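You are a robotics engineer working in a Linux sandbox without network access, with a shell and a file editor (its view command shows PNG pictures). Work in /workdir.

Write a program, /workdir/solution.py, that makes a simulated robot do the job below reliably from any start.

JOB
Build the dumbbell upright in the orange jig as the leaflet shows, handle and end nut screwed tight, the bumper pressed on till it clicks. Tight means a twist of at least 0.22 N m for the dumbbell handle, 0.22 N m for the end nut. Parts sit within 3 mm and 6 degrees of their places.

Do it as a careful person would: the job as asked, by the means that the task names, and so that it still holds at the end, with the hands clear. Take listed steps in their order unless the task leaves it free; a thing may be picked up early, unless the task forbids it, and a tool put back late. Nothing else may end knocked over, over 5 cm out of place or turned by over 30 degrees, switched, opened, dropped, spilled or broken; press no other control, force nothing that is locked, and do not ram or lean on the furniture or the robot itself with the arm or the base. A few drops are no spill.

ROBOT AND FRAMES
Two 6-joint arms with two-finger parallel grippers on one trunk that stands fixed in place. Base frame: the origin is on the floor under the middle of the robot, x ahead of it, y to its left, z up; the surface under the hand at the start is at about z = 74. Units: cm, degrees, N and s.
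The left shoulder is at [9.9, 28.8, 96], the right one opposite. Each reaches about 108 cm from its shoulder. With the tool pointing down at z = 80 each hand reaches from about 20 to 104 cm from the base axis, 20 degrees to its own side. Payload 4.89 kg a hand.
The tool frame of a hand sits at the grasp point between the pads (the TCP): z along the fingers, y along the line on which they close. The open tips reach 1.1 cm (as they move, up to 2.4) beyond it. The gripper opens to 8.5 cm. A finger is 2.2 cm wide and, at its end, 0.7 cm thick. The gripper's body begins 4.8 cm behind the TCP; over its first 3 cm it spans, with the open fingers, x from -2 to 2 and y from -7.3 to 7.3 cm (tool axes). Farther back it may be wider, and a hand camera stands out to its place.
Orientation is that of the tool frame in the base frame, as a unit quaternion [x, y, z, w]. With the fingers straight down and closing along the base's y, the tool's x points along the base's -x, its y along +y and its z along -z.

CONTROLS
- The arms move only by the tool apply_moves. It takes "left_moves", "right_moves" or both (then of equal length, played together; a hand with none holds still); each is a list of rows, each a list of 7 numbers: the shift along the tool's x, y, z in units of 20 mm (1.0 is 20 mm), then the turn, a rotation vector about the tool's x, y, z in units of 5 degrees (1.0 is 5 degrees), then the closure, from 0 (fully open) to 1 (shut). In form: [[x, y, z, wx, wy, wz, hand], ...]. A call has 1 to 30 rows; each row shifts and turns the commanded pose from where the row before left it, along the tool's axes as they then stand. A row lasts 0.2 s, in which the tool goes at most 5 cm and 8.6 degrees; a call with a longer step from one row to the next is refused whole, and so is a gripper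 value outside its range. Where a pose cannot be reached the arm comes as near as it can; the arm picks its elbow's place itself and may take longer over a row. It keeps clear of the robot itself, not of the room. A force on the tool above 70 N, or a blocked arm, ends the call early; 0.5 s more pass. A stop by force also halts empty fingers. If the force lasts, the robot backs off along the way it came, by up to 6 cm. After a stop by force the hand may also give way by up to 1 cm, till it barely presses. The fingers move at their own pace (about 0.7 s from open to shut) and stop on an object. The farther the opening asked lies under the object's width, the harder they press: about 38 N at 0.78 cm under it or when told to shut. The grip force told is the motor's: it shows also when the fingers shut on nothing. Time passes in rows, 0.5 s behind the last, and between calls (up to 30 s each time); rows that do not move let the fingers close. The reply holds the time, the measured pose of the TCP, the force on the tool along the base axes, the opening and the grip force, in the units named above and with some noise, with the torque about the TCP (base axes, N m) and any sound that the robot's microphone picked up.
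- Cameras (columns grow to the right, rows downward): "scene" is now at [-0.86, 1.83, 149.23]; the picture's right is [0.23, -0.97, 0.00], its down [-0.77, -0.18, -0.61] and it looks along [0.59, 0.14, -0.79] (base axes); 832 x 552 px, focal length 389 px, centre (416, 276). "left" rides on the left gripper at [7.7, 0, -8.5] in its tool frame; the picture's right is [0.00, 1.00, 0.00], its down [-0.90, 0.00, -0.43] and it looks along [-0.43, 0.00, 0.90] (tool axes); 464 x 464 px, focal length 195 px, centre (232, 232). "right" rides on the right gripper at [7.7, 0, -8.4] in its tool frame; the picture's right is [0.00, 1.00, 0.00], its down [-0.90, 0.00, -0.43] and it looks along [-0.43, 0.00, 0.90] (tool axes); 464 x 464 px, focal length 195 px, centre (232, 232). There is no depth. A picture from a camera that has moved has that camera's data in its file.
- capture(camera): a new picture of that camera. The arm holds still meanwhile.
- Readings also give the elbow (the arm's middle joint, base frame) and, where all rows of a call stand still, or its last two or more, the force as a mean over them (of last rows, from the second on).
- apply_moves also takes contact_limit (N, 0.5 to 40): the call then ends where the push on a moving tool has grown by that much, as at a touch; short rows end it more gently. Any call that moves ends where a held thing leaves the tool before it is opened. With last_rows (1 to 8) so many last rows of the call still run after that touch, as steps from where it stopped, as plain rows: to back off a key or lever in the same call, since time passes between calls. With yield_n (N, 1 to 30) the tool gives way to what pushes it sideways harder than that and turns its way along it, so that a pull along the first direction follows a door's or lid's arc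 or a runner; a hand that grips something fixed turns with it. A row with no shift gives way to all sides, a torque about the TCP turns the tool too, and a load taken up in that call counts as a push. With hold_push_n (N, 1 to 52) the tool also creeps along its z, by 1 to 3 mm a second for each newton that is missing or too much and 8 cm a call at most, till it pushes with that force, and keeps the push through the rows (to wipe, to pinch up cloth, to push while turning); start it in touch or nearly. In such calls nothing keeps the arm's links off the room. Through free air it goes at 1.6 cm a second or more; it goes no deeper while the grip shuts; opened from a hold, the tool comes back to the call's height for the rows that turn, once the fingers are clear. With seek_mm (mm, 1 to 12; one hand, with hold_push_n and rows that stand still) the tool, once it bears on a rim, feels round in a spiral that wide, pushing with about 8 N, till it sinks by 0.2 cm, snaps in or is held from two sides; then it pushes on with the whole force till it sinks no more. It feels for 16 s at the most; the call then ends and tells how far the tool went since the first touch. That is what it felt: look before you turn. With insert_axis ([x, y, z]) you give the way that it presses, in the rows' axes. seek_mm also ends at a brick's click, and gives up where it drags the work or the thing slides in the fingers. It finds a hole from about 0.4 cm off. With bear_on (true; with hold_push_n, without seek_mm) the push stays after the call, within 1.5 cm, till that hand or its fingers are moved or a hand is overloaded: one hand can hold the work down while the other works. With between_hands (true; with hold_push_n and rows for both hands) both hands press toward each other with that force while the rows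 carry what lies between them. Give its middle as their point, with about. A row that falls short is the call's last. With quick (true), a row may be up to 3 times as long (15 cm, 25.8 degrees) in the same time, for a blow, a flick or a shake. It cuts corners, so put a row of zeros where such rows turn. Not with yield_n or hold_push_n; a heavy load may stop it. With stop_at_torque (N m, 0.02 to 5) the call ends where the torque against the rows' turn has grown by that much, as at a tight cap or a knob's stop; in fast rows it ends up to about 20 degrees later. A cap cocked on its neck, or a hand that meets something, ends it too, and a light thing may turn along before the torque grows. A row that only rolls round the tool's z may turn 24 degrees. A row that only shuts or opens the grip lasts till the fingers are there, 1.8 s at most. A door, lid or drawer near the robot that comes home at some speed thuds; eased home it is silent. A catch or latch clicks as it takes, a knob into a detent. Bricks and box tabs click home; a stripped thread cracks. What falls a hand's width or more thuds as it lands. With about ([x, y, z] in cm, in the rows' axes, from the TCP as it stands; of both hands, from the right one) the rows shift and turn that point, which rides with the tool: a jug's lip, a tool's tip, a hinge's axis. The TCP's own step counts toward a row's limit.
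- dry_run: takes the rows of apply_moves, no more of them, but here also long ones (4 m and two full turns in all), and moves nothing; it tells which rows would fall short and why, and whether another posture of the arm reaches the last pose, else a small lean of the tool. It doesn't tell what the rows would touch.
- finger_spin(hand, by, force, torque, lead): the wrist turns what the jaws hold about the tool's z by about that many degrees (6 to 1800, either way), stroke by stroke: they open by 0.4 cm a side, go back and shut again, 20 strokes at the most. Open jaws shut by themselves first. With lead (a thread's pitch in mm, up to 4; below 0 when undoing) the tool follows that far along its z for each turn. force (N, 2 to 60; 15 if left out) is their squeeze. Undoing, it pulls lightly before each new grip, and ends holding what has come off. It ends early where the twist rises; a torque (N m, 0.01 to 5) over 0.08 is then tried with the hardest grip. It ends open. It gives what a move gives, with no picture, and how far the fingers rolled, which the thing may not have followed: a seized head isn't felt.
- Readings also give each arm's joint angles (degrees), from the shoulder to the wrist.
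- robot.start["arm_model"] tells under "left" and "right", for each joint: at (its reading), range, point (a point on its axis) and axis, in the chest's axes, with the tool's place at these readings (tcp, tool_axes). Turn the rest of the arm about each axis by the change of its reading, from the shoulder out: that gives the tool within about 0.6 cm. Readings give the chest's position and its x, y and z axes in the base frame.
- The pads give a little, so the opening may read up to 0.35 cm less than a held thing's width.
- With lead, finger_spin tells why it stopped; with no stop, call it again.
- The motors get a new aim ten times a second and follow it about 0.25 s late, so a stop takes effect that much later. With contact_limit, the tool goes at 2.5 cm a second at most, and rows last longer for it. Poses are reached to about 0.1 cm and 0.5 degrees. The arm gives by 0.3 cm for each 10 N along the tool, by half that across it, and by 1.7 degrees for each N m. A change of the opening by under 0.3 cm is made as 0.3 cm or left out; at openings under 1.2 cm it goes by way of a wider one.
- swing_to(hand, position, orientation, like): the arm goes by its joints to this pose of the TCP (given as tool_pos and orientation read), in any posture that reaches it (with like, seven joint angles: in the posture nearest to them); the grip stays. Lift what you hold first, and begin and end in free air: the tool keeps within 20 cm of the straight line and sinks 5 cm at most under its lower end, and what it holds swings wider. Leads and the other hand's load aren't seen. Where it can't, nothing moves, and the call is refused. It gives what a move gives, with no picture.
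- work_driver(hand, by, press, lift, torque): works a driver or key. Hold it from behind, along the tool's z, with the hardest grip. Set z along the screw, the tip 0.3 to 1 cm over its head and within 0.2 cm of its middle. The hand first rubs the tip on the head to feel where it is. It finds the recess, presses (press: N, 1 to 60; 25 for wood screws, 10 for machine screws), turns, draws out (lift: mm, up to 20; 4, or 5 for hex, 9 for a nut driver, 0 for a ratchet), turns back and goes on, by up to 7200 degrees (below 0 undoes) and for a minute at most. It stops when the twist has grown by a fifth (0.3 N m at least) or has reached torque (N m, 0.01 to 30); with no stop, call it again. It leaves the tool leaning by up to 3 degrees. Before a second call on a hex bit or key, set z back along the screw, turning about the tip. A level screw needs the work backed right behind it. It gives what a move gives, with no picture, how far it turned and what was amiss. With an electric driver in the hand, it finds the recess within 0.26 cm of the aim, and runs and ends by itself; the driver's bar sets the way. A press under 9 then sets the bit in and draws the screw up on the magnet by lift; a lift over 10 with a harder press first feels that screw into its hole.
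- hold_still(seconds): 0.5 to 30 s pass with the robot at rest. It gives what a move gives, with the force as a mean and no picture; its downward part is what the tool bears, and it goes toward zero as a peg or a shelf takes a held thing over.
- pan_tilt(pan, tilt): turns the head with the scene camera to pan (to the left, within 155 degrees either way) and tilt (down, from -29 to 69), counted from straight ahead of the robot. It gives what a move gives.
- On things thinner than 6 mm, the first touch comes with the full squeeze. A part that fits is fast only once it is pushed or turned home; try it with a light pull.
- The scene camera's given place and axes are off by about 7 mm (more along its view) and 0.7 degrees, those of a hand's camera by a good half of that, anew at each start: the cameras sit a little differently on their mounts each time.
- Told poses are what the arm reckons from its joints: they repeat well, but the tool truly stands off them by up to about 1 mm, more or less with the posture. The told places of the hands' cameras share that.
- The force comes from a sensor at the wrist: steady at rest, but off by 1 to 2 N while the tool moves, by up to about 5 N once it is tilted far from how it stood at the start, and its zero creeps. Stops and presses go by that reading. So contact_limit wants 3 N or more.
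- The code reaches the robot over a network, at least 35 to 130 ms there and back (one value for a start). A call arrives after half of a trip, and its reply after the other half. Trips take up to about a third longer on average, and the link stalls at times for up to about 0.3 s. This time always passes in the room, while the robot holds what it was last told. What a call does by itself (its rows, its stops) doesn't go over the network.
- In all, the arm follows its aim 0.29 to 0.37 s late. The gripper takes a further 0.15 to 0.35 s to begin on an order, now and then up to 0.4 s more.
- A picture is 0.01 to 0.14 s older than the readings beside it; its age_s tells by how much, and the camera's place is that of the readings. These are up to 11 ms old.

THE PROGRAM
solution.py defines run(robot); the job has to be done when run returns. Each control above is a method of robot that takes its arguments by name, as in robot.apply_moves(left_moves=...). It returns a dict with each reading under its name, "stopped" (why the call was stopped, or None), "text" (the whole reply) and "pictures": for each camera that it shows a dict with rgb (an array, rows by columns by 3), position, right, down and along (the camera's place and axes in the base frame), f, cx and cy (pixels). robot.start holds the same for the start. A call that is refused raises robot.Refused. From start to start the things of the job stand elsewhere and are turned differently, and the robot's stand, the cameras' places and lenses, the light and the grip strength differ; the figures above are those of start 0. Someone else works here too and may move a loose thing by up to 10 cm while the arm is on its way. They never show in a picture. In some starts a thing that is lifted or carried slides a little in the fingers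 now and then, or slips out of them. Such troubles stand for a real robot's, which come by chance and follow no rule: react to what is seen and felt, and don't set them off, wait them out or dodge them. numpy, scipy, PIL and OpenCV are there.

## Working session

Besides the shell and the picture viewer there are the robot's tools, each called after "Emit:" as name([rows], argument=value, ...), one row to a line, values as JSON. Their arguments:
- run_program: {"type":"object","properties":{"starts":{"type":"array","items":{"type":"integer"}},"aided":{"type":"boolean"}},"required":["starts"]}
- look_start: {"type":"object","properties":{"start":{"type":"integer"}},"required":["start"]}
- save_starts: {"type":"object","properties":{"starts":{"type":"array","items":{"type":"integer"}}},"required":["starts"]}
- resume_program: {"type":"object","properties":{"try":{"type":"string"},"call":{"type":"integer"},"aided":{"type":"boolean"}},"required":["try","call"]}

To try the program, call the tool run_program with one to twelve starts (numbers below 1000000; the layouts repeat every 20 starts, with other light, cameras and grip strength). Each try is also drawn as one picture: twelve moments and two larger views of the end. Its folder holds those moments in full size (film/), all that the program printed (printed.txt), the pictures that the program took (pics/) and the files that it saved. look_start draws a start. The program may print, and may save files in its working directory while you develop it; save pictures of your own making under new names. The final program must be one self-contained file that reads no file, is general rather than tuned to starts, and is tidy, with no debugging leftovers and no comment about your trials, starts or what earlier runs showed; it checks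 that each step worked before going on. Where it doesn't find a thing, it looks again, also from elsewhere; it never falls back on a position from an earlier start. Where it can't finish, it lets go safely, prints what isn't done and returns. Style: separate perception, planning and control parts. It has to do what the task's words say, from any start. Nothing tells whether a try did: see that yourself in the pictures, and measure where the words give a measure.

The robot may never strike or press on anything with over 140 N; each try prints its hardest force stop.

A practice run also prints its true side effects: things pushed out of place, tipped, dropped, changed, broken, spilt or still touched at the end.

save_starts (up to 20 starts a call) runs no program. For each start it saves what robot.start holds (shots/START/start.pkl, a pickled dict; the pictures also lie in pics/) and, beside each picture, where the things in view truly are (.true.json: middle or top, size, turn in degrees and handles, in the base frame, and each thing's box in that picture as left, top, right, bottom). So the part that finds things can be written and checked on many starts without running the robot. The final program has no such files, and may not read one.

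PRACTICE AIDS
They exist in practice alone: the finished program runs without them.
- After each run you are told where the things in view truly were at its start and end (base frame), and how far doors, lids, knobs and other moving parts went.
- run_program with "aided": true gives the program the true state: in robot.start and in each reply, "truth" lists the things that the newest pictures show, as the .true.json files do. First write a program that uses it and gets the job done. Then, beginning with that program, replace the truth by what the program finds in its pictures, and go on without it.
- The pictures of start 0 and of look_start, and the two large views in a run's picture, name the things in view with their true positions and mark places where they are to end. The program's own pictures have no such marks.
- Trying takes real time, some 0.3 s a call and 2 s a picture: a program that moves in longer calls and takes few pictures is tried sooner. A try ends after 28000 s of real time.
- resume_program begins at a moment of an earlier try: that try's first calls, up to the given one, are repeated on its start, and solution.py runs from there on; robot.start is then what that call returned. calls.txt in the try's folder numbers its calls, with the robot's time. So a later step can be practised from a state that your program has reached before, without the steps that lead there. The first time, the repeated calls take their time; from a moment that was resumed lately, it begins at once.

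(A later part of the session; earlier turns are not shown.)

```bash
cd /workdir && cat src/11_measuring.py src/12_examining.py
```

```text
# ---- measuring things by their edges ----

# A body's state: (x, y, z of its underside, yaw, lean about x, lean about y, growth of its outline)
ON_TABLE = np.array([2.0, 2.0, 1e-3, 20.0, 1e-3, 1e-3, 0.08])
IN_HAND = np.array([0.3, 0.3, 0.1, 3.0, 3.0, 3.0, 0.02])
ANYHOW = np.array([2.0, 2.0, 1.0, 20.0, 15.0, 15.0, 0.02])
Fit = namedtuple('Fit', 'state quality')


def ring_edges(radius, z, count=48, wall=0.0):
    """Edge points (x, y, z, outward x, outward y, height of the wall below that may show)."""
    outward = unit(np.arange(count) * 360 / count)
    return np.column_stack([lifted(radius * outward, z), outward, np.full(count, wall)])


def hexagon_edges(flats, z):
    outward = np.repeat(unit(np.arange(0, 360, 60)), 8, 0)
    along = np.tile(np.linspace(-0.21, 0.21, 8), 6)[:, None] * outward[:, ::-1] * [-1, 1]
    return np.column_stack([lifted(flats * (outward / 2 + along), z), outward, np.zeros(len(outward))])


def part_edges(kind):
    if kind == 'stud':
        return ring_edges(TIP_RADIUS, HEAD_LENGTH, 32)
    if kind == 'boss':
        return ring_edges(BOSS_RADIUS, NUT_LENGTH, 48)
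    shape = SHAPES[kind]
    if kind in DISCS:
        return np.vstack([ring_edges(shape.radius - 0.05, shape.height - 0.05, 64),
                          ring_edges(HUB_RADIUS, shape.height, 32)])
    if kind == 'bumper':
        return ring_edges(shape.radius, shape.height - 0.08, wall=shape.height - 0.12)
    if kind == 'handle':
        return np.vstack([ring_edges(COLLAR.radius, COLLAR.end - 0.05), ring_edges(TIP_RADIUS + 0.03, shape.height, 24)])
    return hexagon_edges((HEX_FLATS + HEX_FACE_FLATS) / 2, shape.height - 0.05)


def body_axes(state):
    return (Rotation.from_rotvec([state[4], state[5], 0], degrees=True)
            * Rotation.from_rotvec([0, 0, state[3]], degrees=True)).as_matrix()


def edges_in_view(view, edges, state):
    """The points and tangents of a body's edges; where a wall shows, those of its foot."""
    axes, outward = body_axes(state), lifted(edges[:, 3:5], 0.0)
    points = state[:3] + (edges[:, :3] + state[6] * outward) @ axes.T
    facing = np.clip(((view.position - points) * (outward @ axes.T)).sum(1), 0, 1)
    return points - (facing * edges[:, 5])[:, None] * axes[:, 2], np.cross(UP, outward) @ axes.T


def seek_edges(view, image, points, tangents, reach):
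    """For each point the strongest edge within `reach` pixels across it: place, normal and strength."""
    pixels = view.project(points)
    along = view.project(points + 0.01 * tangents) - pixels
    along /= np.maximum(length(along), 1e-9)[:, None]
    across, steps = along[:, ::-1] * [1, -1], np.arange(-reach - 2, reach + 2.01, 0.25)
    profile = 0
    for offset in (-1.2, 0, 1.2):
        at = (pixels + offset * along)[:, None] + across[:, None] * steps[:, None]
        profile = profile + np.atleast_3d(cv2.remap(image, at.astype(np.float32), None, cv2.INTER_CUBIC)) / 3
    slope = 4 * length(gaussian_filter1d(profile, 2.8, axis=1, order=1))
    peak, rows = slope[:, 8:-8].argmax(1) + 8, np.arange(len(points))
    before, top, after = slope[rows, peak - 1], slope[rows, peak], slope[rows, peak + 1]
    shift = steps[peak] + 0.125 * np.clip((before - after) / np.minimum(before - 2 * top + after, -1e-6), -1, 1)
    usable = (view.sample(view.seen, points) > 0.99) & (top >= before) & (top >= after) & (top > 2.0)
    return pixels + across * shift[:, None], across, top * usable


def fit_edges(views, images, model, start, spread, reaches):
    """Adjusts the unknowns till model(unknowns, view) lies on the pictures' edges.  `spread` is their prior."""
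    scaled, nudges = np.zeros(len(start)), np.eye(len(start)) * 1e-4
    for reach in reaches:
        found = [seek_edges(view, image, *model(start + scaled * spread, view), reach)
                 for view, image in zip(views, images)]

        def residuals(x):
            return np.concatenate([((view.project(model(start + x * spread, view)[0]) - at) * across).sum(1)[power > 0]
                                   for view, (at, across, power) in zip(views, found)])
        misses = residuals(scaled)
        slopes = np.stack([residuals(scaled + nudge) - misses for nudge in nudges], 1) / 1e-4
        step = np.zeros(len(start))
        for tolerance in np.geomspace(reach, max(0.3, reach / 5), 6):
            weighted = slopes.T / (1 + ((misses + slopes @ step) / tolerance) ** 2)
            step = -np.linalg.solve(weighted @ slopes + 0.1 * np.eye(len(start)), weighted @ misses + 0.1 * scaled)
        scaled, misses = scaled + step, misses + slopes @ step
    state = start + scaled * spread
    in_view = sum((view.sample(view.seen, model(state, view)[0]) > 0.99).sum() for view in views)
    return Fit(state, (np.abs(misses) < 0.6).sum() / max(in_view, 20))


def measure(view, kind, start, spread, reaches=(5, 3, 2, 1.5)):
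    """Fits a part's edges from a first guess at its state."""
    edges, start, image = part_edges(kind), np.array(start, float), view.rgb
    if kind in DISCS:
        # the near rim fades into the side wall, so only the far rim and the hub are used
        toward = (view.position - start[:3]) @ body_axes(start)
        edges = edges[(edges[:, 3:5] @ toward[:2] < SHAPES[kind].radius) | (length(edges[:, :2]) < HUB_RADIUS + 0.1)]
        image = 2 * view.maps['chroma']
    if kind in HEXAGONS:
        image = 250 * view.maps['magenta']
    return fit_edges([view], [image], lambda state, view: edges_in_view(view, edges, state), start, spread, reaches)


def hexagon_yaw(view, xy):
    """The direction of a flat of the head or the nut on the table."""
    corners, flats = 2.0 * unit(np.arange(30, 390, 60)), 2.15 * unit(np.arange(0, 360, 60))
    probes = [('plain', lifted(corners, 1.65), 1.0), ('plain', lifted(flats, 1.65), -1.0)]
    return view.best_match(probes, with_yaws(xy[None], np.arange(0, 60, 5)), (0.2, 0.2, 4))[0][2]


def measure_lying_handle(view, part):
    """Fits the sides and ends of the black grip."""
    side = patch(np.linspace(GRIP.start + 0.4, GRIP.end - 0.4, 16), (-1, 1), 0)
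    ends = patch(GRIP[:2], np.linspace(-0.5, 0.5, 7), 0)

    def model(state, view):
        axis, middle = lifted(unit(state[2]), 0.0), lifted(state[:2], TABLE + SOCKET.radius)
        aside = np.cross(axis, view.position - middle)
        aside /= length(aside)
        toward, radius = np.cross(aside, axis), GRIP.radius + state[3]
        points = [(side[:, :1] - HANDLE_MIDDLE) * axis + side[:, 1:2] * radius * aside,
                  (ends[:, :1] - HANDLE_MIDDLE) * axis
                  + radius * (np.sin(ends[:, 1:2]) * aside + np.cos(ends[:, 1:2]) * toward)]
        return middle + np.vstack(points), np.vstack([np.tile(axis, (len(side), 1)), np.tile(aside, (len(ends), 1))])
    along = with_yaws(part.at + np.arange(-1.5, 1.6, 0.1)[:, None] * unit(part.yaw), [part.yaw])
    top = patch(np.linspace(*GRIP[:2], 20), (-0.6, 0, 0.6), 1.2) + [-HANDLE_MIDDLE, 0, SOCKET.radius]
    light = view.share('light', placed(top, along))[0]
    return fit_edges([view], [view.rgb], model, np.r_[along[np.argmin(light)], 0.0],
                     np.array([1.0, 1.0, 8.0, 0.1]), (5, 3, 2))


def measure_on_table(view, part):
    """Refines the place of a part that was found in this view, if its edges fit."""
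    if part.tilt:
        state, part.score = measure_lying_handle(view, part)
        yaw = state[2]
    else:
        yaw = hexagon_yaw(view, part.at) if part.kind in HEXAGONS else 0.0
        state, part.score = measure(view, part.kind, [*part.at, TABLE, yaw, 0, 0, 0], ON_TABLE)
        yaw = state[3]
    if part.score > 0.45 and part.kind == 'head':
        tip = measure(view, 'stud', [*state[:6], 0], ON_TABLE, (4, 3, 2, 1.5))
        state = tip.state if tip.quality > 0.6 else state
    if part.score > 0.45:
        part.at, part.yaw = state[:2], yaw
    return part.score > 0.45


def follow_parts(view, world):
    """Brings the known parts that this close view shows up to date.  Returns those that it measured."""
    measured, seen = [], view.seen.copy()
    for part in sorted(world.parts, key=lambda part: (part.kind in PLAIN_KINDS, part.kind == 'handle')):
        probes, here = part_probes(part), np.array([[*part.at, part.yaw]])
        if part.askew or length(part.at - view.position[:2]) > 24:
            continue
        near = part.at + level_grid((-2.4, -2.4), (2.5, 2.5), 0.4)
        places = with_yaws(near, part.yaw + np.arange(-16, 17, 4)) if part.tilt else view.bearings(near)
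        place, score = view.best_match(probes, places, (0.4, 0.4, 3 * bool(part.tilt)))
        bare, shown = view.share('table', placed(probes[0][1], here))
        if score > 0.5 and view.share('table', placed(probes[0][1], place[None]))[1][0] > 0.85:
            part.at, part.yaw = place[:2], place[2] if part.tilt else part.yaw
            if measure_on_table(view, part):
                measured.append(part)
        elif shown[0] > 0.85 and bare[0] > 0.7:
            world.parts.remove(part)
            continue
        if part.kind == 'handle':
            view.hide_cylinders(outline(part), 0.0)
    view.seen = seen
    return measured


def measure_stack(view, world, step):
    """The axis of the stack as a view from above shows it, or None if part number `step` is not its top."""
    kind = LEAFLET_ORDER[step]
    shown = {'head': 'stud', 'nut': 'boss'}.get(kind, kind)
    state, quality = measure(view, shown, [*world.jig, seat_height(step), 0, 0, 0, 0], ON_TABLE)
    top = lifted(state[:2], seat_height(step + 1))
    coloured = kind not in DISCS or view.share(kind, top + circle(1.8, 0.0))[0] > 0.5
    return state[:2] if quality > 0.45 and coloured and length(state[:2] - world.jig) < 0.6 else None


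def find_tabs(views, jig, pocket_yaw):
    """The direction of the jig's two bolting tabs; they stand off two opposite flats of the pocket."""
    probes = [('orange', patch((-5.9, -5.1, 5.1, 5.9), (-0.7, 0.7), 0.4), 1.0)]
    places = with_yaws(jig[None], pocket_yaw + np.arange(0, 180, 60))
    return places[np.argmax(sum(view.match(probes, places) for view in views)), 2]


def calibrate(views, jig):
    """From views of the empty jig: the camera's mount, the jig's state, and how well the edges fit."""
    rim, pocket = ring_edges(JIG_RADIUS, JIG_HEIGHT, 72), hexagon_edges(POCKET_FLATS, JIG_HEIGHT - 0.03)
    spots = [(view, find_jig(view, level_grid(jig - 5, jig + 5, 0.4))) for view in views]
    spots = [(view, view.project(lifted(xy, TABLE + JIG_HEIGHT / 2))) for view, xy in spots if xy is not None]
    if len(spots) < 4:
        raise Trouble('the jig is not in view')
    views = [view for view, _ in spots]
    images = [view.rgb for view in views]

    def model_of(edges):
        def model(unknowns, view):
            view.correct(unknowns[7:])
            return edges_in_view(view, edges, unknowns[:7])
        return model

    def centres(x):
        for view in views:
            view.correct(x[2:])
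        return np.concatenate([view.project(lifted(x[:2], TABLE + JIG_HEIGHT / 2)) - spot for view, spot in spots]
                              + [3 * x[2:]])
    rough = least_squares(centres, np.r_[jig, np.zeros(6)], loss='soft_l1').x
    spread = np.array([1, 1, 0.1, 1e-3, 1e-3, 1e-3, 0.005, 0.4, 0.4, 0.5, 0.5, 0.5, 0.5])
    state = fit_edges(views, images, model_of(rim), np.r_[rough[:2], TABLE, np.zeros(4), rough[2:]],
                      spread, (7, 4, 2)).state

    def pocket_strength(yaw):
        return sum(seek_edges(view, view.rgb, *model_of(pocket)(np.r_[state[:3], yaw, state[4:]], view), 1)[2].sum()
                   for view in views)
    state[3], spread[3] = max(np.arange(0, 60, 3), key=pocket_strength), 5.0
    fit = fit_edges(views, images, model_of(np.vstack([rim, pocket])), state, spread, (3, 2, 1.5))
    return fit.state[7:], fit.state[:7], fit.quality


# ---- telling how a part lies, from several close views ----

# Points on a part's edges, with their tangents (as long as the piece of edge) and the normals of the two faces that
# meet there, and points on its faces, with their normals (as long as the piece of face is large).
Surface = namedtuple('Surface', 'edge tangent first second smooth face normal mirror')
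HOLES = {'nut': (0.65, None), 'bumper': (1.12, None), **{kind: (HUB_RADIUS, HUB_RADIUS) for kind in DISCS}}
RESTING_TILTS = {'head': (0, 90, 103.5), 'handle': (0, 90), 'nut': (0, 90, 180), 'bumper': (0, 90, 180)}


def prism_surface(section, hexagonal, hollow, edges, faces, mirror):
    """Adds the edges and faces of one section; `hollow` is the radius left out of its two ends."""
    start, end, radius = section
    count = 6 if hexagonal else 20 if radius > 1.5 else 12
    normals = lifted(unit(np.arange(count) * 360 / count), 0.0)
    corners = lifted(radius * unit((np.arange(count) + 0.5) * 360 / count), 0.0)
    levels = np.linspace(start, end, 2 * int(1.5 + (end - start) / 1.2) + 1)[1::2]
    rise, shares = (end - start) / len(levels), (0.17, 0.5, 0.83) if hexagonal else (0.5,)
    for normal, following, a, b in zip(normals, np.roll(normals, -1, 0), np.roll(corners, 1, 0), corners):
        edges += [(b + z * UP, rise * UP, normal, following, not hexagonal) for z in levels]
        for share in shares:
            point, piece = a + share * (b - a), (b - a) / len(shares)
            faces += [(point + z * UP, normal * length(piece) * rise, mirror) for z in levels]
            for z, out, inner in ((start, -UP, hollow[0]), (end, UP, hollow[1])):
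                if inner < radius:
                    edges.append((point + z * UP, piece, normal, out, False))
                    area = length(piece) * (radius ** 2 - inner ** 2) / (2 * radius)
                    faces.append((point * (0.6 + 0.4 * inner / radius) + z * UP, out * area, mirror))


@functools.cache
def part_surface(kind):
    edges, faces, parts = [], [], sections(kind)
    holes = HOLES.get(kind, (None, None))
    for i, section in enumerate(parts):
        hollow = (parts[i - 1].radius if i else holes[0] or 0, parts[i + 1].radius if i + 1 < len(parts) else holes[1] or 0)
        mirror = kind not in DISCS + ('bumper',) and section != GRIP
        prism_surface(section, kind in HEXAGONS and not i, hollow, edges, faces, mirror)
    for radius, z, out in zip(holes, (0.0, SHAPES[kind].height), (-UP, UP)):
        for angle in np.arange(0, 360, 30) if radius else ():
            edges.append((lifted(radius * unit(angle), z), lifted(radius * unit(angle + 90) / 2, 0.0), out, out, False))
    columns = [np.array(column, np.float32) for column in (*zip(*edges), *zip(*faces))]
    for points in (columns[0], columns[5]):
        points[:, 2] -= SHAPES[kind].middle
    return Surface(*columns)


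def evidence_image(view, kind, blur):
    """Per pixel: how clearly and in which (doubled) direction an edge runs, and how well the material fits."""
    log = np.log(cv2.GaussianBlur(view.rgb, (0, 0), 0.7) + 25)
    gy, gx = np.gradient(log, axis=(0, 1))
    xx, yy, xy = (cv2.GaussianBlur((a * b).sum(2), (0, 0), 0.6) for a, b in ((gx, gx), (gy, gy), (gx, gy)))
    energy = xx + yy + 6 * np.median(xx + yy) + 3e-4
    layers = np.dstack([(yy - xx) / energy, -2 * xy / energy, 2 * view.maps[kind if kind in DISCS else 'plain'] - 1])
    return cv2.GaussianBlur(layers * view.seen[..., None], (0, 0), blur) * np.float32([1 + blur / 3, 1 + blur / 3, 1])


def pose_scores(views, images, kind, middles, turns):
    """How well the views show a part at each pose: (edge found less missed, in cm; face found less missed, in cm2)."""
    surface, top = part_surface(kind), SHAPES[kind].height - SHAPES[kind].middle
    points, count, scores = np.vstack([surface.edge, surface.face]), len(surface.edge), 0
    for view, image in zip(views, images):
        eye = np.einsum('nji,nj->ni', turns, view.position - middles).astype(np.float32)
        to_camera = (view.axes @ turns).astype(np.float32)
        local = to_camera @ points.T - to_camera @ eye[..., None]
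        x, y = local[:, 0] / local[:, 2], local[:, 1] / local[:, 2]
        found = cv2.remap(image, np.float32(x * view.focal + view.centre[0]), np.float32(y * view.focal + view.centre[1]),
                          cv2.INTER_LINEAR)
        shown = np.ones_like(x)
        if kind in HEXAGONS:
            beyond = points[:, 2] > top + 0.01
            share = np.clip((points[beyond, 2] - top) / np.maximum(points[beyond, 2] - eye[:, 2:], 1e-3), 0, 1)[..., None]
            shown[:, beyond] = length(points[beyond, :2] * (1 - share) + eye[:, None, :2] * share) > 2.1
        first, second = (eye @ normal.T > (surface.edge * normal).sum(1) for normal in (surface.first, surface.second))
        tangent = to_camera @ surface.tangent.T
        dx, dy = tangent[:, 0] - x[:, :count] * tangent[:, 2], tangent[:, 1] - y[:, :count] * tangent[:, 2]
        piece = np.sqrt(dx * dx + dy * dy) + 1e-4
        edge = (found[:, :count, 0] * (dx * dx - dy * dy) + found[:, :count, 1] * 2 * dx * dy) / piece - 0.25 * piece
        edge *= shown[:, :count] * np.where(surface.smooth, first != second, first | second)
        toward = eye / length(eye)[:, None]
        area, size = toward @ surface.normal.T, length(surface.normal)
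        mirrored_up = 2 * area * (turns[:, 2] @ surface.normal.T) / size ** 2 - (turns[:, 2] * toward).sum(1)[:, None]
        face = found[:, count:, 2] * np.maximum(area, 0) * shown[:, count:] * ((mirrored_up > 0.3) | (surface.mirror == 0))
        scores = scores + np.column_stack([edge.sum(1), face.sum(1)])
    return scores / len(views)


def guess_poses(kind, xy, reach, tops, count, random):
    """Poses round a place, half of them at rest on the table: middles, turns and which of them rest."""
    resting = np.arange(count) % 2 == 0
    tilt = random.choice(RESTING_TILTS.get(kind, (0, 0, 90)), count).astype(float)
    tilt = np.where(resting, tilt, np.abs(tilt + random.normal(0, 1, count) * random.choice([3, 25], count)))
    rise = np.where(resting, 0, random.choice(np.r_[0, 0, 0.5, tops], count))
    angles = np.column_stack([random.uniform(0, 360, count), tilt, np.where(resting, 0, random.uniform(0, 60, count))])
    places = xy + reach * np.sqrt(random.random((count, 1))) * unit(random.uniform(0, 360, count))
    return (lifted(places, TABLE + rise + resting_height(kind, tilt)),
            Rotation.from_euler('ZYZ', angles, degrees=True).as_matrix(), resting)


def tilt_of(turns):
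    return np.degrees(np.arccos(np.clip(turns[..., 2, 2], -1, 1)))


def find_pose(views, kind, xy, reach, things):
    """The part of this kind that the views show best near a place, outside the cylinders of other things."""
    random, things = np.random.default_rng(0), np.array(things)
    images = {blur: [evidence_image(view, kind, blur) for view in views] for blur in (3.0, 1.8, 0.8)}

    def rate(blur, middles, turns, resting):
        scores = np.vstack([pose_scores(views, images[blur], kind, middles[i:i + 1000], turns[i:i + 1000])
                            for i in range(0, len(middles), 1000)])
        inside = (length(middles[:, None, :2] - things[:, :2]) < things[:, 2] - 0.3) & (middles[:, 2:] < things[:, 3])
        return scores @ [1.0, 0.6] * (1 + 0.06 * resting) - 50 * inside.any(1)
    tops = things[length(things[:, :2] - xy) < things[:, 2] + reach, 3] - TABLE
    poses = guess_poses(kind, xy, reach, tops, 16000, random)
    scores = rate(3.0, *poses)
    for blur, keep, spread in ((3.0, 200, 0.5), (3.0, 160, 0.35), (1.8, 120, 0.25), (1.8, 80, 0.2), (1.8, 60, 0.15),
                               (0.8, 40, 0.12), (0.8, 30, 0.08), (0.8, 20, 0.06), (0.8, 12, 0.04), (0.8, 8, 0.03)):
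        classes = 2 * np.digitize(tilt_of(poses[1]), (55, 125)) + poses[2]
        order = np.argsort(-scores)
        kept = np.unique(np.concatenate([order[:keep // 2]] + [order[classes[order] == c][:keep // 8] for c in range(6)]))
        middles, turns, resting = (np.repeat(item[kept], 30, 0) for item in poses)
        steps = random.normal(0, spread, (len(middles), 6)) * np.where(resting[:, None], [1, 1, 0, 0, 0, 1], 0.7)
        steps[::30] = 0
        turns = Rotation.from_rotvec(steps[:, 3:] / max(2.0, SHAPES[kind].middle)).as_matrix() @ turns
        middles = middles + steps[:, :3]
        middles[:, 2] = np.maximum(middles[:, 2], TABLE + resting_height(kind, tilt_of(turns)))
        scores = rate(blur, middles, turns, resting)
        best = scores.reshape(-1, 30).argmax(1) + 30 * np.arange(len(kept))
        poses, scores = (middles[best], turns[best], resting[best]), scores[best]
    return part_at(kind, poses[0][scores.argmax()], poses[1][scores.argmax()], scores.max())


def part_at(kind, middle, turn, score):
    """A part with this middle and these axes; what is nearly level or on the table is taken to be so."""
    if kind in DISCS and turn[2, 2] < 0:
        turn = turn * [1, -1, -1]
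    tilt = float(tilt_of(turn))
    rise = middle[2] - TABLE - resting_height(kind, tilt)
    tilt = next((rest for rest in (0.0, 90.0, 180.0) if abs(tilt - rest) < (3 if rest == 90 else 4.5)), tilt)
    return Part(kind, middle[:2], bearing(turn[:, 2 if 0 < tilt < 180 else 0]), tilt, rise if rise > 0.25 else 0.0, score)


def read_place(views, world, sought, reach):
    """The parts that close views show round the place of a sought one.  The clearest explains its pixels first."""
    kinds = {sought.kind}
    if sought.kind in PLAIN_KINDS:
        kinds |= {kind for kind in PLAIN_KINDS if world.wanted(kind) and all(part.doubtful for part in world.known(kind))}
    sure = [part for part in world.parts if not part.doubtful and length(part.at - sought.at) < 14]
    things = [c for c in world.tower() if c[2] > STUD_RADIUS] + [c for part in sure for c in outline(part)]
    found, explained = [], [part for part in sure if part.kind == sought.kind or {part.kind, sought.kind}.isdisjoint(DISCS)]
    while sought.kind in kinds:
        for view in views:
            for part in explained:
                centres, radii = part_spheres(part)
                view.hide((centres[:, None] + (radii[:, None, None] + 0.2) * BALL).reshape(-1, 3))
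        best = max((find_pose(views, kind, sought.at, reach, things) for kind in sorted(kinds)), key=lambda part: part.score)
        if best.score < (12.0 if best.kind in DISCS + ('head', 'handle') else 7.0):
            break
        kinds.remove(best.kind)
        found, explained = found + [best], [best]
    return found
```

```bash
cd /workdir && cat src/20_planning.py src/21_choices.py
```

```text
# ======================================================================================
# Planning
# ======================================================================================

SIDES = {'left': 1, 'right': -1}
ARM_BASE = np.array([6.0, 42.0, 96.0])
UPPER_ARM, FOREARM, WRIST_LINK, TOOL_LENGTH, WRIST_OFFSET = 42.5, 39.2, 10.0, 24.2, 13.4
LOOK_DISTANCE, CARRY_LIFT = 9.0, 4.8
CLEAR_HEIGHT = TABLE + 31.0

Posture = namedtuple('Posture', 'ok heading stretch roll shoulder elbow forearm_end wrist hand')


def park_pose(side):
    return np.array([36.0, 36.0 * SIDES[side], 120.0, 0.0, 0.0])


def tool_axes(poses):
    """The tool's axes (as columns) at these poses."""
    yaw, pitch = np.radians(poses[..., 3]), np.radians(poses[..., 4])
    c, s, cp, sp = np.cos(yaw), np.sin(yaw), np.cos(pitch), np.sin(pitch)
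    return np.stack([np.stack([-c * cp, -s * cp, sp], -1), np.stack([-s, c, 0 * c], -1),
                     np.stack([-c * sp, -s * sp, -cp], -1)], -1)


def backed(poses, distance):
    """Poses drawn back along the tool's axis."""
    poses = np.array(poses, float)
    poses[..., :3] -= distance * tool_axes(poses)[..., 2]
    return poses


def raised(poses, distance):
    return poses + np.array([0, 0, distance, 0, 0])


def posture(side, poses):
    """The elbow-up posture of an arm at each of these poses."""
    poses = np.atleast_2d(poses)
    sign, axes = SIDES[side], tool_axes(poses)
    base = ARM_BASE * [1, sign, 1]
    hand = poses[:, :3] - TOOL_LENGTH * axes[:, :, 2]
    level = hand[:, :2] - base[:2]
    heading = bearing(level) + sign * np.degrees(np.arcsin(WRIST_OFFSET / np.maximum(length(level), WRIST_OFFSET)))
    ahead, aside = lifted(unit(heading), 0.0), lifted(unit(heading + 90), 0.0)
    link = np.cross(axes[:, :, 2], aside)
    bend = np.maximum(length(link), 1e-6)
    link /= bend[:, None]
    wrist = hand - WRIST_LINK * link
    out, up = ((wrist - base) * ahead).sum(1), wrist[:, 2] - base[2]
    stretch = np.hypot(out, up)
    slope = np.arctan2(up, out) + np.arccos(
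        np.clip((UPPER_ARM ** 2 + stretch ** 2 - FOREARM ** 2) / (2 * UPPER_ARM * stretch), -1, 1))
    elbow = base + UPPER_ARM * (np.cos(slope)[:, None] * ahead + np.sin(slope)[:, None] * UP)
    roll = np.degrees(np.arctan2(-(link * axes[:, :, 1]).sum(1), -(link * axes[:, :, 0]).sum(1)))
    ok = (stretch < 80.6) & (stretch > 22) & (bend > 0.5) & (np.abs(roll) < 166) & ((link * ahead).sum(1) > 0.2)
    return Posture(ok, heading, stretch, roll, base - sign * WRIST_OFFSET * aside, elbow,
                   wrist + sign * WRIST_OFFSET * aside, wrist, hand)


def heading_at(side, xy):
    """The yaw at which a hand over this place has its last joint in the middle of its range."""
    return float(posture(side, np.array([*xy, TABLE, 0.0, 0.0])).heading[0])


def between(a, b, count):
    return [a + (b - a) * t for t in np.linspace(0, 1, count)]


def finger_spheres(opening):
    """The fingers as spheres (x, y, z, radius) in the tool frame."""
    half, tip = opening / 2, tip_reach(opening)
    one = [(x, half + out, tip - back, radius) for out, back, radius, xs in
           ((0.38, 0.4, 0.4, (-0.75, 0, 0.75)), (0.45, 1.2, 0.5, (-0.65, 0.65)), (0.7, 2.3, 0.8, (-0.5, 0.5)),
            (1.0, 3.6, 1.2, (-0.4, 0.4)), (1.4, 5.2, 1.7, (0,))) for x in xs]
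    one += [(0, 3.3 + 0.25 * opening, -6.5, 2.2), (0, 3.5 + 0.12 * opening, -9.0, 2.4)]
    return np.array([(x, side * y, z, radius) for x, y, z, radius in one for side in (1, -1)])


HAND_SPHERES = np.array([(0, 0, -7.6, 2.8), (0, 0, -9.5, 4.0), (0, 0, -12.5, 4.4), (0, 0, -15.5, 4.6),
                         (0, 0, -19.0, 4.8), (8.2, 0, -10.0, 3.4), (5.0, 0, -12.5, 3.0)])


def body_spheres(side, poses, opening, load=None):
    """Centres (per pose) and radii of spheres that cover hand, load and arm."""
    poses = np.atleast_2d(poses)
    arm = posture(side, poses)
    tool = np.concatenate([finger_spheres(opening), HAND_SPHERES] + ([] if load is None else [load]))
    centres = poses[:, None, :3] + np.einsum('nij,kj->nki', tool_axes(poses), tool[:, :3])
    links = (between(arm.hand, arm.wrist, 3) + between(arm.wrist, arm.forearm_end, 4)[1:]
             + between(arm.forearm_end, arm.elbow, 9)[1:])
    return (np.concatenate([centres, np.stack(links, 1)], 1),
            np.concatenate([tool[:, 3], np.full(len(links), 6.0)]))


def arm_cover(side, pose, opening, load=None):
    """Spheres that cover all that a camera may see of an arm."""
    centres, radii = body_spheres(side, pose, opening, load)
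    arm = posture(side, pose)
    offset = arm.shoulder[0] - ARM_BASE * [1, SIDES[side], 1]
    upper = between(arm.shoulder[0] - offset, arm.shoulder[0], 3) + between(arm.shoulder[0], arm.elbow[0] + offset, 8)
    return np.vstack([centres[0], upper, arm.elbow]), np.r_[radii * 1.3 + 0.1, np.full(len(upper) + 1, 10.0)]


def load_spheres(part, pose):
    """A loose part as spheres in the frame of a tool that grips it at this pose."""
    centres, radii = part_spheres(part)
    return np.column_stack([(centres - pose[:3]) @ tool_axes(pose), radii])


class Space:
    """The free space for one arm, with or without certain parts, and with the tower as it is or will be."""

    def __init__(self, world, side, without=None, built=None):
        self.world, self.side = world, side
        loose = [c for part in world.parts if part is not without for c in outline(part)]
        self.cylinders = np.array(loose + [(x, y, r + 0.3, top) for x, y, r, top in world.tower(built)])
        other = 'left' if side == 'right' else 'right'
        self.other_arm = body_spheres(other, park_pose(other), 8.5)[0][0, -20:]

    def leaflet_gap(self, points):
        x, y, angle = self.world.leaflet
        offset, height = points[..., :2] - [x, y], points[..., 2] - TABLE
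        depth, slant = offset @ unit(angle), np.hypot(LEAFLET_LEAN, LEAFLET_HEIGHT)
        across = np.maximum.reduce([(height * LEAFLET_LEAN - depth * LEAFLET_HEIGHT) / slant,
                                    depth - LEAFLET_DEPTH, height - LEAFLET_HEIGHT])
        along = np.abs(offset @ unit(angle + 90)) - LEAFLET_WIDTH / 2
        return corner_gap(across, along)

    def clearance(self, poses, opening, load=None):
        """The least gap to anything at each pose; very negative where the arm can't take the pose."""
        centres, radii = body_spheres(self.side, poses, opening, load)
        level = length(centres[:, :, None, :2] - self.cylinders[:, :2]) - self.cylinders[:, 2]
        gap = corner_gap(level, centres[:, :, None, 2] - self.cylinders[:, 3]).min(2)
        gap = np.minimum(gap, self.leaflet_gap(centres) - np.where(radii > 1, 1.2, 0.5))
        gap = np.minimum(gap, length(centres[:, :, None] - self.other_arm).min(2) - 7.0)
        gap = np.minimum(gap, np.where(radii > 2, centres[..., 2] - TABLE, np.inf))
        return np.where(posture(self.side, poses).ok, (gap - radii - 0.5 * (radii > 2)).min(1), -50.0)

    def approach_clearance(self, poses, opening, load=None):
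        """The least gap at each pose, on the way to it along the tool's axis, and on the lift from it."""
        ways = [backed(poses, LOOK_DISTANCE * t) for t in (0, 0.15, 0.5, 1)] + [raised(poses, CARRY_LIFT)]
        return np.min([self.clearance(way, opening, load) for way in ways], 0)

    def overhang(self, poses):
        """How far the wrist stands out beyond the far or side edges of the table, where walls may be."""
        arm = posture(self.side, poses)
        points = np.stack([arm.hand[:, :2], arm.forearm_end[:, :2]])
        points[..., 0] = np.maximum(points[..., 0], self.world.jig[0])
        return np.maximum(4.0 - self.world.inside_table(points), 0).max(0)

    def route(self, start, goal, opening, load=None):
        """The poses to pass on a free way from start to goal; a load is kept low for as long as may be."""
        need = min(1.2, self.clearance(np.array([start, goal]), opening, load).min() - 0.15)
        if need < -10:
            raise Trouble('a pose is out of reach')
        high = max(start[2], goal[2], CLEAR_HEIGHT if load is None else CLEAR_HEIGHT + max(load[:, 2].max() - 2, 0))
        a, b = start[:3], goal[:3]
        ways = [[a, b]] + [[a, lifted(a[:2], z), lifted(b[:2], z), b] for z in np.linspace(max(a[2], b[2]), high, 4)]
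        round_jig = self.world.jig + 9.0 * unit(np.arange(0, 360, 30))
        for via in [a[:2], b[:2], *round_jig, *table_grid(self.world, 8.0, 6.0)]:
            ways.append([a, lifted(via, a[2]), lifted(via, b[2]), b])
            ways.append([a, lifted(via, a[2]), lifted(via, high), lifted(b[:2], high), b])
            ways.append([a, lifted(a[:2], high), lifted(via, high), lifted(via, b[2]), b])
        ways = [np.array(way) for way in ways]
        for way in sorted(ways, key=lambda way: self.way_cost(way, load is not None)):
            for poses in turning_ways(way, start, goal):
                if self.clearance(sample_way(poses), opening, load).min() >= need:
                    return poses[1:]
        raise Trouble('no free way for the arm')

    def way_cost(self, way, loaded):
        """Short ways are better; a load should not be high up, least of all over other things or near an edge."""
        legs = length(np.diff(way, axis=0))
        cost = legs.sum() + 6.0 * (legs > 0.1).sum()
        if loaded:
            points = np.array([p for a, b in zip(way, way[1:]) for p in between(a, b, 9)[1::2]])
            things = (length(points[:, None, :2] - self.cylinders[:, :2]) - self.cylinders[:, 2]).min(1)
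            exposed = (np.maximum(18 - self.world.inside_table(points[:, :2]), 0) + 2 * np.clip(5 - things, 0, 3)
                       + np.maximum(16 - self.leaflet_gap(lifted(points[:, :2], TABLE)), 0))
            fall = np.maximum(points[:, 2] - TABLE - 6, 0)
            cost += (np.repeat(legs, 4) / 4 * fall * (0.25 + 0.04 * exposed)).sum()
        return cost


def corner_gap(a, b):
    """The distance to a solid whose two bounding faces are a and b away (negative inside)."""
    return np.hypot(np.maximum(a, 0), np.maximum(b, 0)) + np.minimum(np.maximum(a, b), 0)


def table_grid(world, spacing, margin):
    grid = level_grid(world.table.min(0), world.table.max(0), spacing)
    return grid[world.inside_table(grid) > margin]


def turning_ways(way, start, goal):
    """Poses along a way of points: turning all along it, or on one leg only."""
    way = way[np.r_[True, length(np.diff(way, axis=0)) > 0.1]]
    if len(way) < 3:
        return [np.array([start, goal])]
    run = np.r_[0, np.cumsum(length(np.diff(way, axis=0)))]
    shares = [run / run[-1]]
    if np.abs(goal[3:] - start[3:]).max() > 15:
        shares += [np.arange(len(way)) > leg for leg in range(len(way) - 1)]
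    return [np.column_stack([way, start[3:] + np.outer(share, goal[3:] - start[3:])]) for share in shares]


def sample_way(poses):
    samples = []
    for a, b in zip(poses, poses[1:]):
        samples += between(a, b, 2 + int(max(length(b[:3] - a[:3]) / 1.5, np.abs(b[3:] - a[3:]).max() / 8)))
    return np.array(samples)


# ---- choosing grasps and places ----

# `turn` is the change of pitch between taking a part and setting it down
Grasp = namedtuple('Grasp', 'part side pose opening turn gap cost')
PAD_HALF, PAD_DEPTH = 1.1, 1.2      # half the width of a pad, and how far the tips should go past a part's middle
TIP_GAP = 0.15          # between the finger tips and the ground
LOOK_ASIDE = 7.7        # how far past the stud the tool is when its camera is right over it
HOVER = 1.7             # how far above a stud a part is brought
LEAST_GAP = 0.05


def grasp_pose(part, yaw, pitch):
    """The pose for gripping a part; where the ground is near, the pads take it with their lower corner."""
    point = part.point(COLLAR.end + 1.5) if part.kind == 'handle' and by_stud(part) else part.middle
    room = point[2] - TABLE - part.rise - TIP_GAP
    if part.kind not in ('head', 'handle'):
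        room = min(room - 0.15 * (part.rise > 0), PAD_DEPTH if part.tilt > 30 else 0.7)
    cos, sin = np.abs(unit(pitch))
    aside = PAD_HALF * max(1 - room / (PAD_DEPTH * cos + PAD_HALF * sin), 0) * min(abs(pitch) / 35, 1)
    depth = min((room - (PAD_HALF - aside) * sin) / cos, PAD_DEPTH)
    pose = np.array([*point, yaw, pitch])
    pose[:3] -= tool_axes(pose) @ [-np.sign(pitch) * aside, 0, tip_reach(grip_width(part)) - depth]
    return pose


def grasp_openings(part):
    """The openings with which a part may be approached, the better first."""
    if part.kind in ('head', 'handle'):
        return [5.4, 4.6]
    width = 2 * SHAPES[part.kind].radius if part.askew else grip_width(part)
    return [width + 1.7, width + 0.9]


def cover_of(world, part):
    """Another part that reaches over this one, or None."""
    for other in world.parts:
        if other is not part and not other.stands and other.middle[2] > part.middle[2] - 1.5 * part.stands:
            if any(length(np.subtract(a[:2], b[:2])) < a[2] + b[2] - 0.25 for a in outline(part) for b in outline(other)):
                return other
    return None


def righting_turn(part):
    """By how much a part is turned toward upright in one go; all but the handle tip the last of the way themselves."""
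    return part.tilt if part.kind == 'handle' or part.tilt < 30 else float(np.clip(part.tilt - 28, 30, 85))


def release_opening(grasp):
    return FULL_OPENING if grasp.part.askew else max(grasp.opening, 6.0)


def grasp_angles(part, heading, pitches, turn):
    """The (yaw, pitch, turn) of the grasps worth trying.  A leaning part is taken from its two sides."""
    if 0 < part.tilt < 180:
        slack = [0] if part.tilt > 30 else [0, 25, -25]
        ways = [(part.yaw + back + off, sense) for back, sense in ((0, -1), (180, 1)) for off in slack]
    else:
        yaws = part.yaw + np.arange(30, 390, 60) if part.kind == 'nut' else heading + np.arange(-150, 151, 10)
        ways = list(itertools.product(yaws, (-1, 1) if turn else (0,)))
    return np.array([(heading + wrap(yaw - heading), pitch, sense * turn) for yaw, sense in ways for pitch in pitches])


def best_grasp(world, side, part, pitches=(0.0,), turn=0.0, built=None, without=None):
    """The best grasp of this arm on a part at one of these pitches, or None."""
    if cover_of(world, without or part):
        return None
    angles = grasp_angles(part, heading_at(side, part.at), pitches, turn)
    poses = np.array([grasp_pose(part, yaw, pitch) for yaw, pitch, _ in angles])
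    space, arm = Space(world, side, without or part, built), posture(side, poses)
    liked_roll = 70 if part.kind in ('handle', 'nut') and part.stands else 0
    ends = np.array([angles[:, 1], angles[:, 1] + angles[:, 2]])
    effort = (np.abs(arm.roll - liked_roll) / 60 + np.abs(ends - 0.1 * turn).max(0) / 10
              + np.maximum(arm.stretch - 76, 0) / 2 + space.overhang(poses) / 3)
    feasible = (ends[1] > (-46 if part.kind == 'handle' else -36)) & (ends[1] < 61)
    best = None
    for rank, opening in enumerate(grasp_openings(part)):
        gap = np.where(feasible, space.approach_clearance(poses, opening), -1.0)
        cost = effort + 2.0 * rank + 8 * np.maximum(0.8 - gap, 0) + 0.7 * np.maximum(2.5 - gap, 0)
        i = np.argmin(np.where(gap > LEAST_GAP, cost, np.inf))
        if gap[i] > LEAST_GAP and (best is None or cost[i] < best.cost):
            best = Grasp(part, side, poses[i], opening, angles[i, 2], gap[i], cost[i])
    return best


def station(world, side, step, yaws=None):
    """The pose in which this arm holds part number `step` over its stud, or None if it can't work there."""
    part, heading = Part(LEAFLET_ORDER[step], world.jig), heading_at(side, world.jig)
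    space = Space(world, side, built=step)
    for yaw in heading + np.array([0, 40, -40, 80, -80]) if yaws is None else yaws:
        held = grasp_pose(part, yaw, 0.0)
        pose = raised(held, stud_tip(step) + HOVER - TABLE)
        poses = np.array([pose, stack_look(world, step, yaw), raised(pose, 2.0)])
        if (space.clearance(poses[::2], grip_width(part), load_spheres(part, held)).min() > 0.6
                and space.clearance(poses, FULL_OPENING).min() > 0.6 and posture(side, poses).stretch.max() < 79.5):
            return pose
    return None


def stack_look(world, step, yaw):
    """The pose from which a hand's camera looks straight down on the first `step` parts."""
    return np.array([*(world.jig + LOOK_ASIDE * unit(yaw)), stud_tip(step) + 3.8, yaw, 0.0])


def station_yaws(world, grasp):
    """Yaws at which to bring a gripped part to the jig, the better first."""
    part, heading, roll = grasp.part, heading_at(grasp.side, world.jig), posture(grasp.side, grasp.pose).roll[0]
    if part.kind == 'head':
        yaws = heading + wrap(grasp.pose[3] - part.yaw + world.jig_yaw + np.arange(0, 360, 60) - heading)
    else:
        yaws = heading + np.arange(-140, 141, 20)
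    liked = heading + (140 if part.kind in ('handle', 'nut') else np.clip(roll, -40, 40))
    return yaws[np.argsort(np.abs(yaws - liked))]


def seat_pose(grasp, step, axis, yaw):
    """The pose at which a gripped part would sit in its place round this axis."""
    under = (grasp.part.point(0.0) - grasp.pose[:3]) @ tool_axes(grasp.pose) * [1, 0, 1]
    pose = np.array([*axis, seat_height(step), yaw, 0.0])
    pose[:3] -= tool_axes(pose) @ under
    return pose


def direct_grasp(world, part, step, sides, built=None, without=None):
    """The best upright grasp on a part by an arm that can also fit it as number `step`, or None."""
    grasps = [best_grasp(world, side, part, built=built, without=without)
              for side in sides if part.stands and station(world, side, step) is not None]
    return min(filter(None, grasps), key=lambda grasp: grasp.cost, default=None)


def easy_later(world, part, sides, without=None):
    """Whether a part can be taken with room to spare once the handle stands in the jig."""
    step = len(LEAFLET_ORDER) - 1 - LEAFLET_ORDER[::-1].index(part.kind)
    grasp = direct_grasp(world, part, step, sides, built=step, without=without)
    return grasp is not None and grasp.gap > 0.3


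def is_seated(part, world, step):
    """Whether a disc lies in its place as number `step`."""
    return (part.kind in DISCS and part.tilt < 8 and length(part.at - world.jig) < 0.45
            and abs(TABLE + part.rise - seat_height(step)) < 0.45)


def choose_part(world, kind, sides):
    """Of two like discs, the lower stack gets the one that would be the harder to take later."""
    parts = world.known(kind)
    if len(parts) == 1:
        return parts[0]
    return min(parts, key=lambda part: (cover_of(world, part) is not None, easy_later(world, part, sides),
                                        -length(part.at - world.jig)))


def righting_grasps(world, part, sides, without=None):
    """The grasps with which a part can be turned toward upright, the better first."""
    turn = righting_turn(part)
    pitches = (turn / 2,) if part.kind == 'handle' and part.tilt > 60 else np.arange(-30.0, 61.0, 10.0)
    grasps = [best_grasp(world, side, part, pitches, turn, without=without) for side in sides]
    least = LEAST_GAP if part.askew else 0.3
    return sorted((grasp for grasp in grasps if grasp and grasp.gap > least), key=lambda grasp: grasp.cost)


def moving_grasps(world, part, sides):
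    """The grasps with which a part can be moved as it lies, the better first."""
    for pitches in [(0.0,)] + ([] if by_stud(part) else [(-30.0, -15.0, 15.0, 30.0, 45.0)]):
        grasps = [best_grasp(world, side, part, pitches) for side in sides]
        yield from sorted(filter(None, grasps), key=lambda grasp: grasp.cost)


def free_spots(world, part, room, avoid):
    """Places on the table with about this much free room round them, the better first."""
    grid = table_grid(world, 2.5, 9.0)
    things = np.array([c for other in world.parts if other is not part for c in outline(other)]
                      + world.tower() + [(*xy, 3.0, TABLE) for xy in avoid])
    free = (length(grid[:, None] - things[:, :2]) - things[:, 2]).min(1)
    leaflet = Space(world, 'left').leaflet_gap(lifted(grid, TABLE))
    to_jig = length(grid - world.jig)
    cost = (0.15 * length(grid - part.at) + 0.2 * np.abs(to_jig - 20) + 3.0 * np.maximum(room - free, 0)
            + 0.8 * np.maximum(20 - leaflet, 0) + 0.8 * np.maximum(20 - world.inside_table(grid), 0))
    usable = (free > 0.6 * room) & (leaflet > 7) & (to_jig > 12)
    return grid[usable][np.argsort(cost[usable])]


def set_down_at(grasp, xy, yaw):
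    """The pose at which a gripped part touches the table at this place, and the part as it then settles."""
    part, pose = grasp.part, np.array([*xy, TABLE, yaw, grasp.pose[4] + grasp.turn])
    carry = tool_axes(pose) @ tool_axes(grasp.pose).T
    axis = carry @ part.axis
    tilt = np.degrees(np.arccos(np.clip(axis[2], -1, 1)))
    pose[:3] += resting_height(part.kind, tilt) * UP - carry @ (part.middle - grasp.pose[:3])
    cos, sin = np.abs(unit(pose[4]))
    pose[2] = max(pose[2], TABLE + tip_reach(grip_width(part)) * cos + PAD_HALF * sin)
    settled = 0.0 if tilt < 50 else 180.0 if tilt > 130 else 90.0
    moved = Part(part.kind, xy, bearing(axis) if settled == 90 else part.yaw + yaw - grasp.pose[3], settled)
    moved.doubtful = part.askew
    return moved, pose


def anywhere(_):
    return True


def plan_move(world, grasp, suits=anywhere, avoid=()):
    """Where and how to set a gripped part down so that suits(moved part) holds: (moved part, pose) or None."""
    part, side = grasp.part, grasp.side
    space, load, opening = Space(world, side, part), load_spheres(part, grasp.pose), release_opening(grasp)
    room = 10.0 if part.kind == 'handle' or part.tilt > 30 else SHAPES[part.kind].radius + 4.5
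    stays_lying = part.tilt > 30 and not grasp.turn
    roll = 0 if abs(grasp.turn) > 30 else np.clip(posture(side, grasp.pose).roll[0], -90, 90)
    rolls = [60, -60, 90, -90, 20, -20, 120, -120] if stays_lying else roll + np.array([0, 25, -25, 50, -50])
    for xy in free_spots(world, part, room, avoid)[:150]:
        options = [set_down_at(grasp, xy, heading_at(side, xy) + roll) for roll in rolls]
        poses = np.array([pose for _, pose in options])
        gap = np.minimum(space.approach_clearance(poses, opening), space.clearance(poses, opening, load))
        for i in np.flatnonzero((gap > (0.3 if part.askew else 1.0)) & (space.overhang(poses) < 1))[:8 if stays_lying else 1]:
            if suits(options[i][0]):
                return options[i]
    return None


def calibration_poses(world, side):
    """Poses from which this arm's camera sees the jig from many sides, as it will see parts and the stack."""
    space, heading, poses = Space(world, side), heading_at(side, world.jig), []
    for turn, pitch, distance, aside in ((-120, 0, 15, 0), (-100, 0, 5, 1), (-70, 0, 9, 0), (-40, 20, 14, 0),
                                         (0, 0, 5, 1), (20, -25, 14, 0), (60, 20, 12, 0), (100, 0, 5, 1), (120, 0, 10, 0)):
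        options = np.array([backed([*(world.jig + aside * LOOK_ASIDE * unit(heading + turn + more)), TABLE + JIG_HEIGHT,
                                    heading + turn + more, pitch - lean], distance + up)
                            for lean in (0, 20, 35) for up in (0, 4) for more in (0, 20, -20)])
        good = np.flatnonzero(space.clearance(options, FULL_OPENING) > 2.5)
        if len(good):
            poses.append(options[good[0]])
    return poses


def examining_poses(world, sides, point):
    """An arm, and the poses from which its camera sees a point from several sides."""
    def poses_of(side):
        space, heading, poses = Space(world, side), heading_at(side, point[:2]), []
        for turn in (-125, -40, 45, 130):
            options = np.array([backed([*point, heading + turn + more, pitch], distance) for distance in (10, 14, 19)
                                for pitch in (-15, 0, 20, 40) for more in (0, 25, -25)])
            good = np.flatnonzero((space.clearance(options, FULL_OPENING) > 1.8) & (space.overhang(options) < 4))
            poses += [options[i] for i in good[:1]]
        return poses
    nearest_first = sorted(sides, key=lambda side: -SIDES[side] * point[1])
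    return max(((side, poses_of(side)) for side in nearest_first), key=lambda option: len(option[1]))


def search_poses(world, sides, start):
    """Arms and poses from which their cameras see the whole table, beginning round a place."""
    for xy in sorted(table_grid(world, 20.0, 9.0), key=lambda xy: length(xy - start)):
        for side in sorted(sides, key=lambda side: -SIDES[side] * xy[1]):
            pose = np.array([*xy, CLEAR_HEIGHT, heading_at(side, xy), 0.0])
            if Space(world, side).clearance(pose, FULL_OPENING)[0] > 1.5:
                yield side, pose
                break
```

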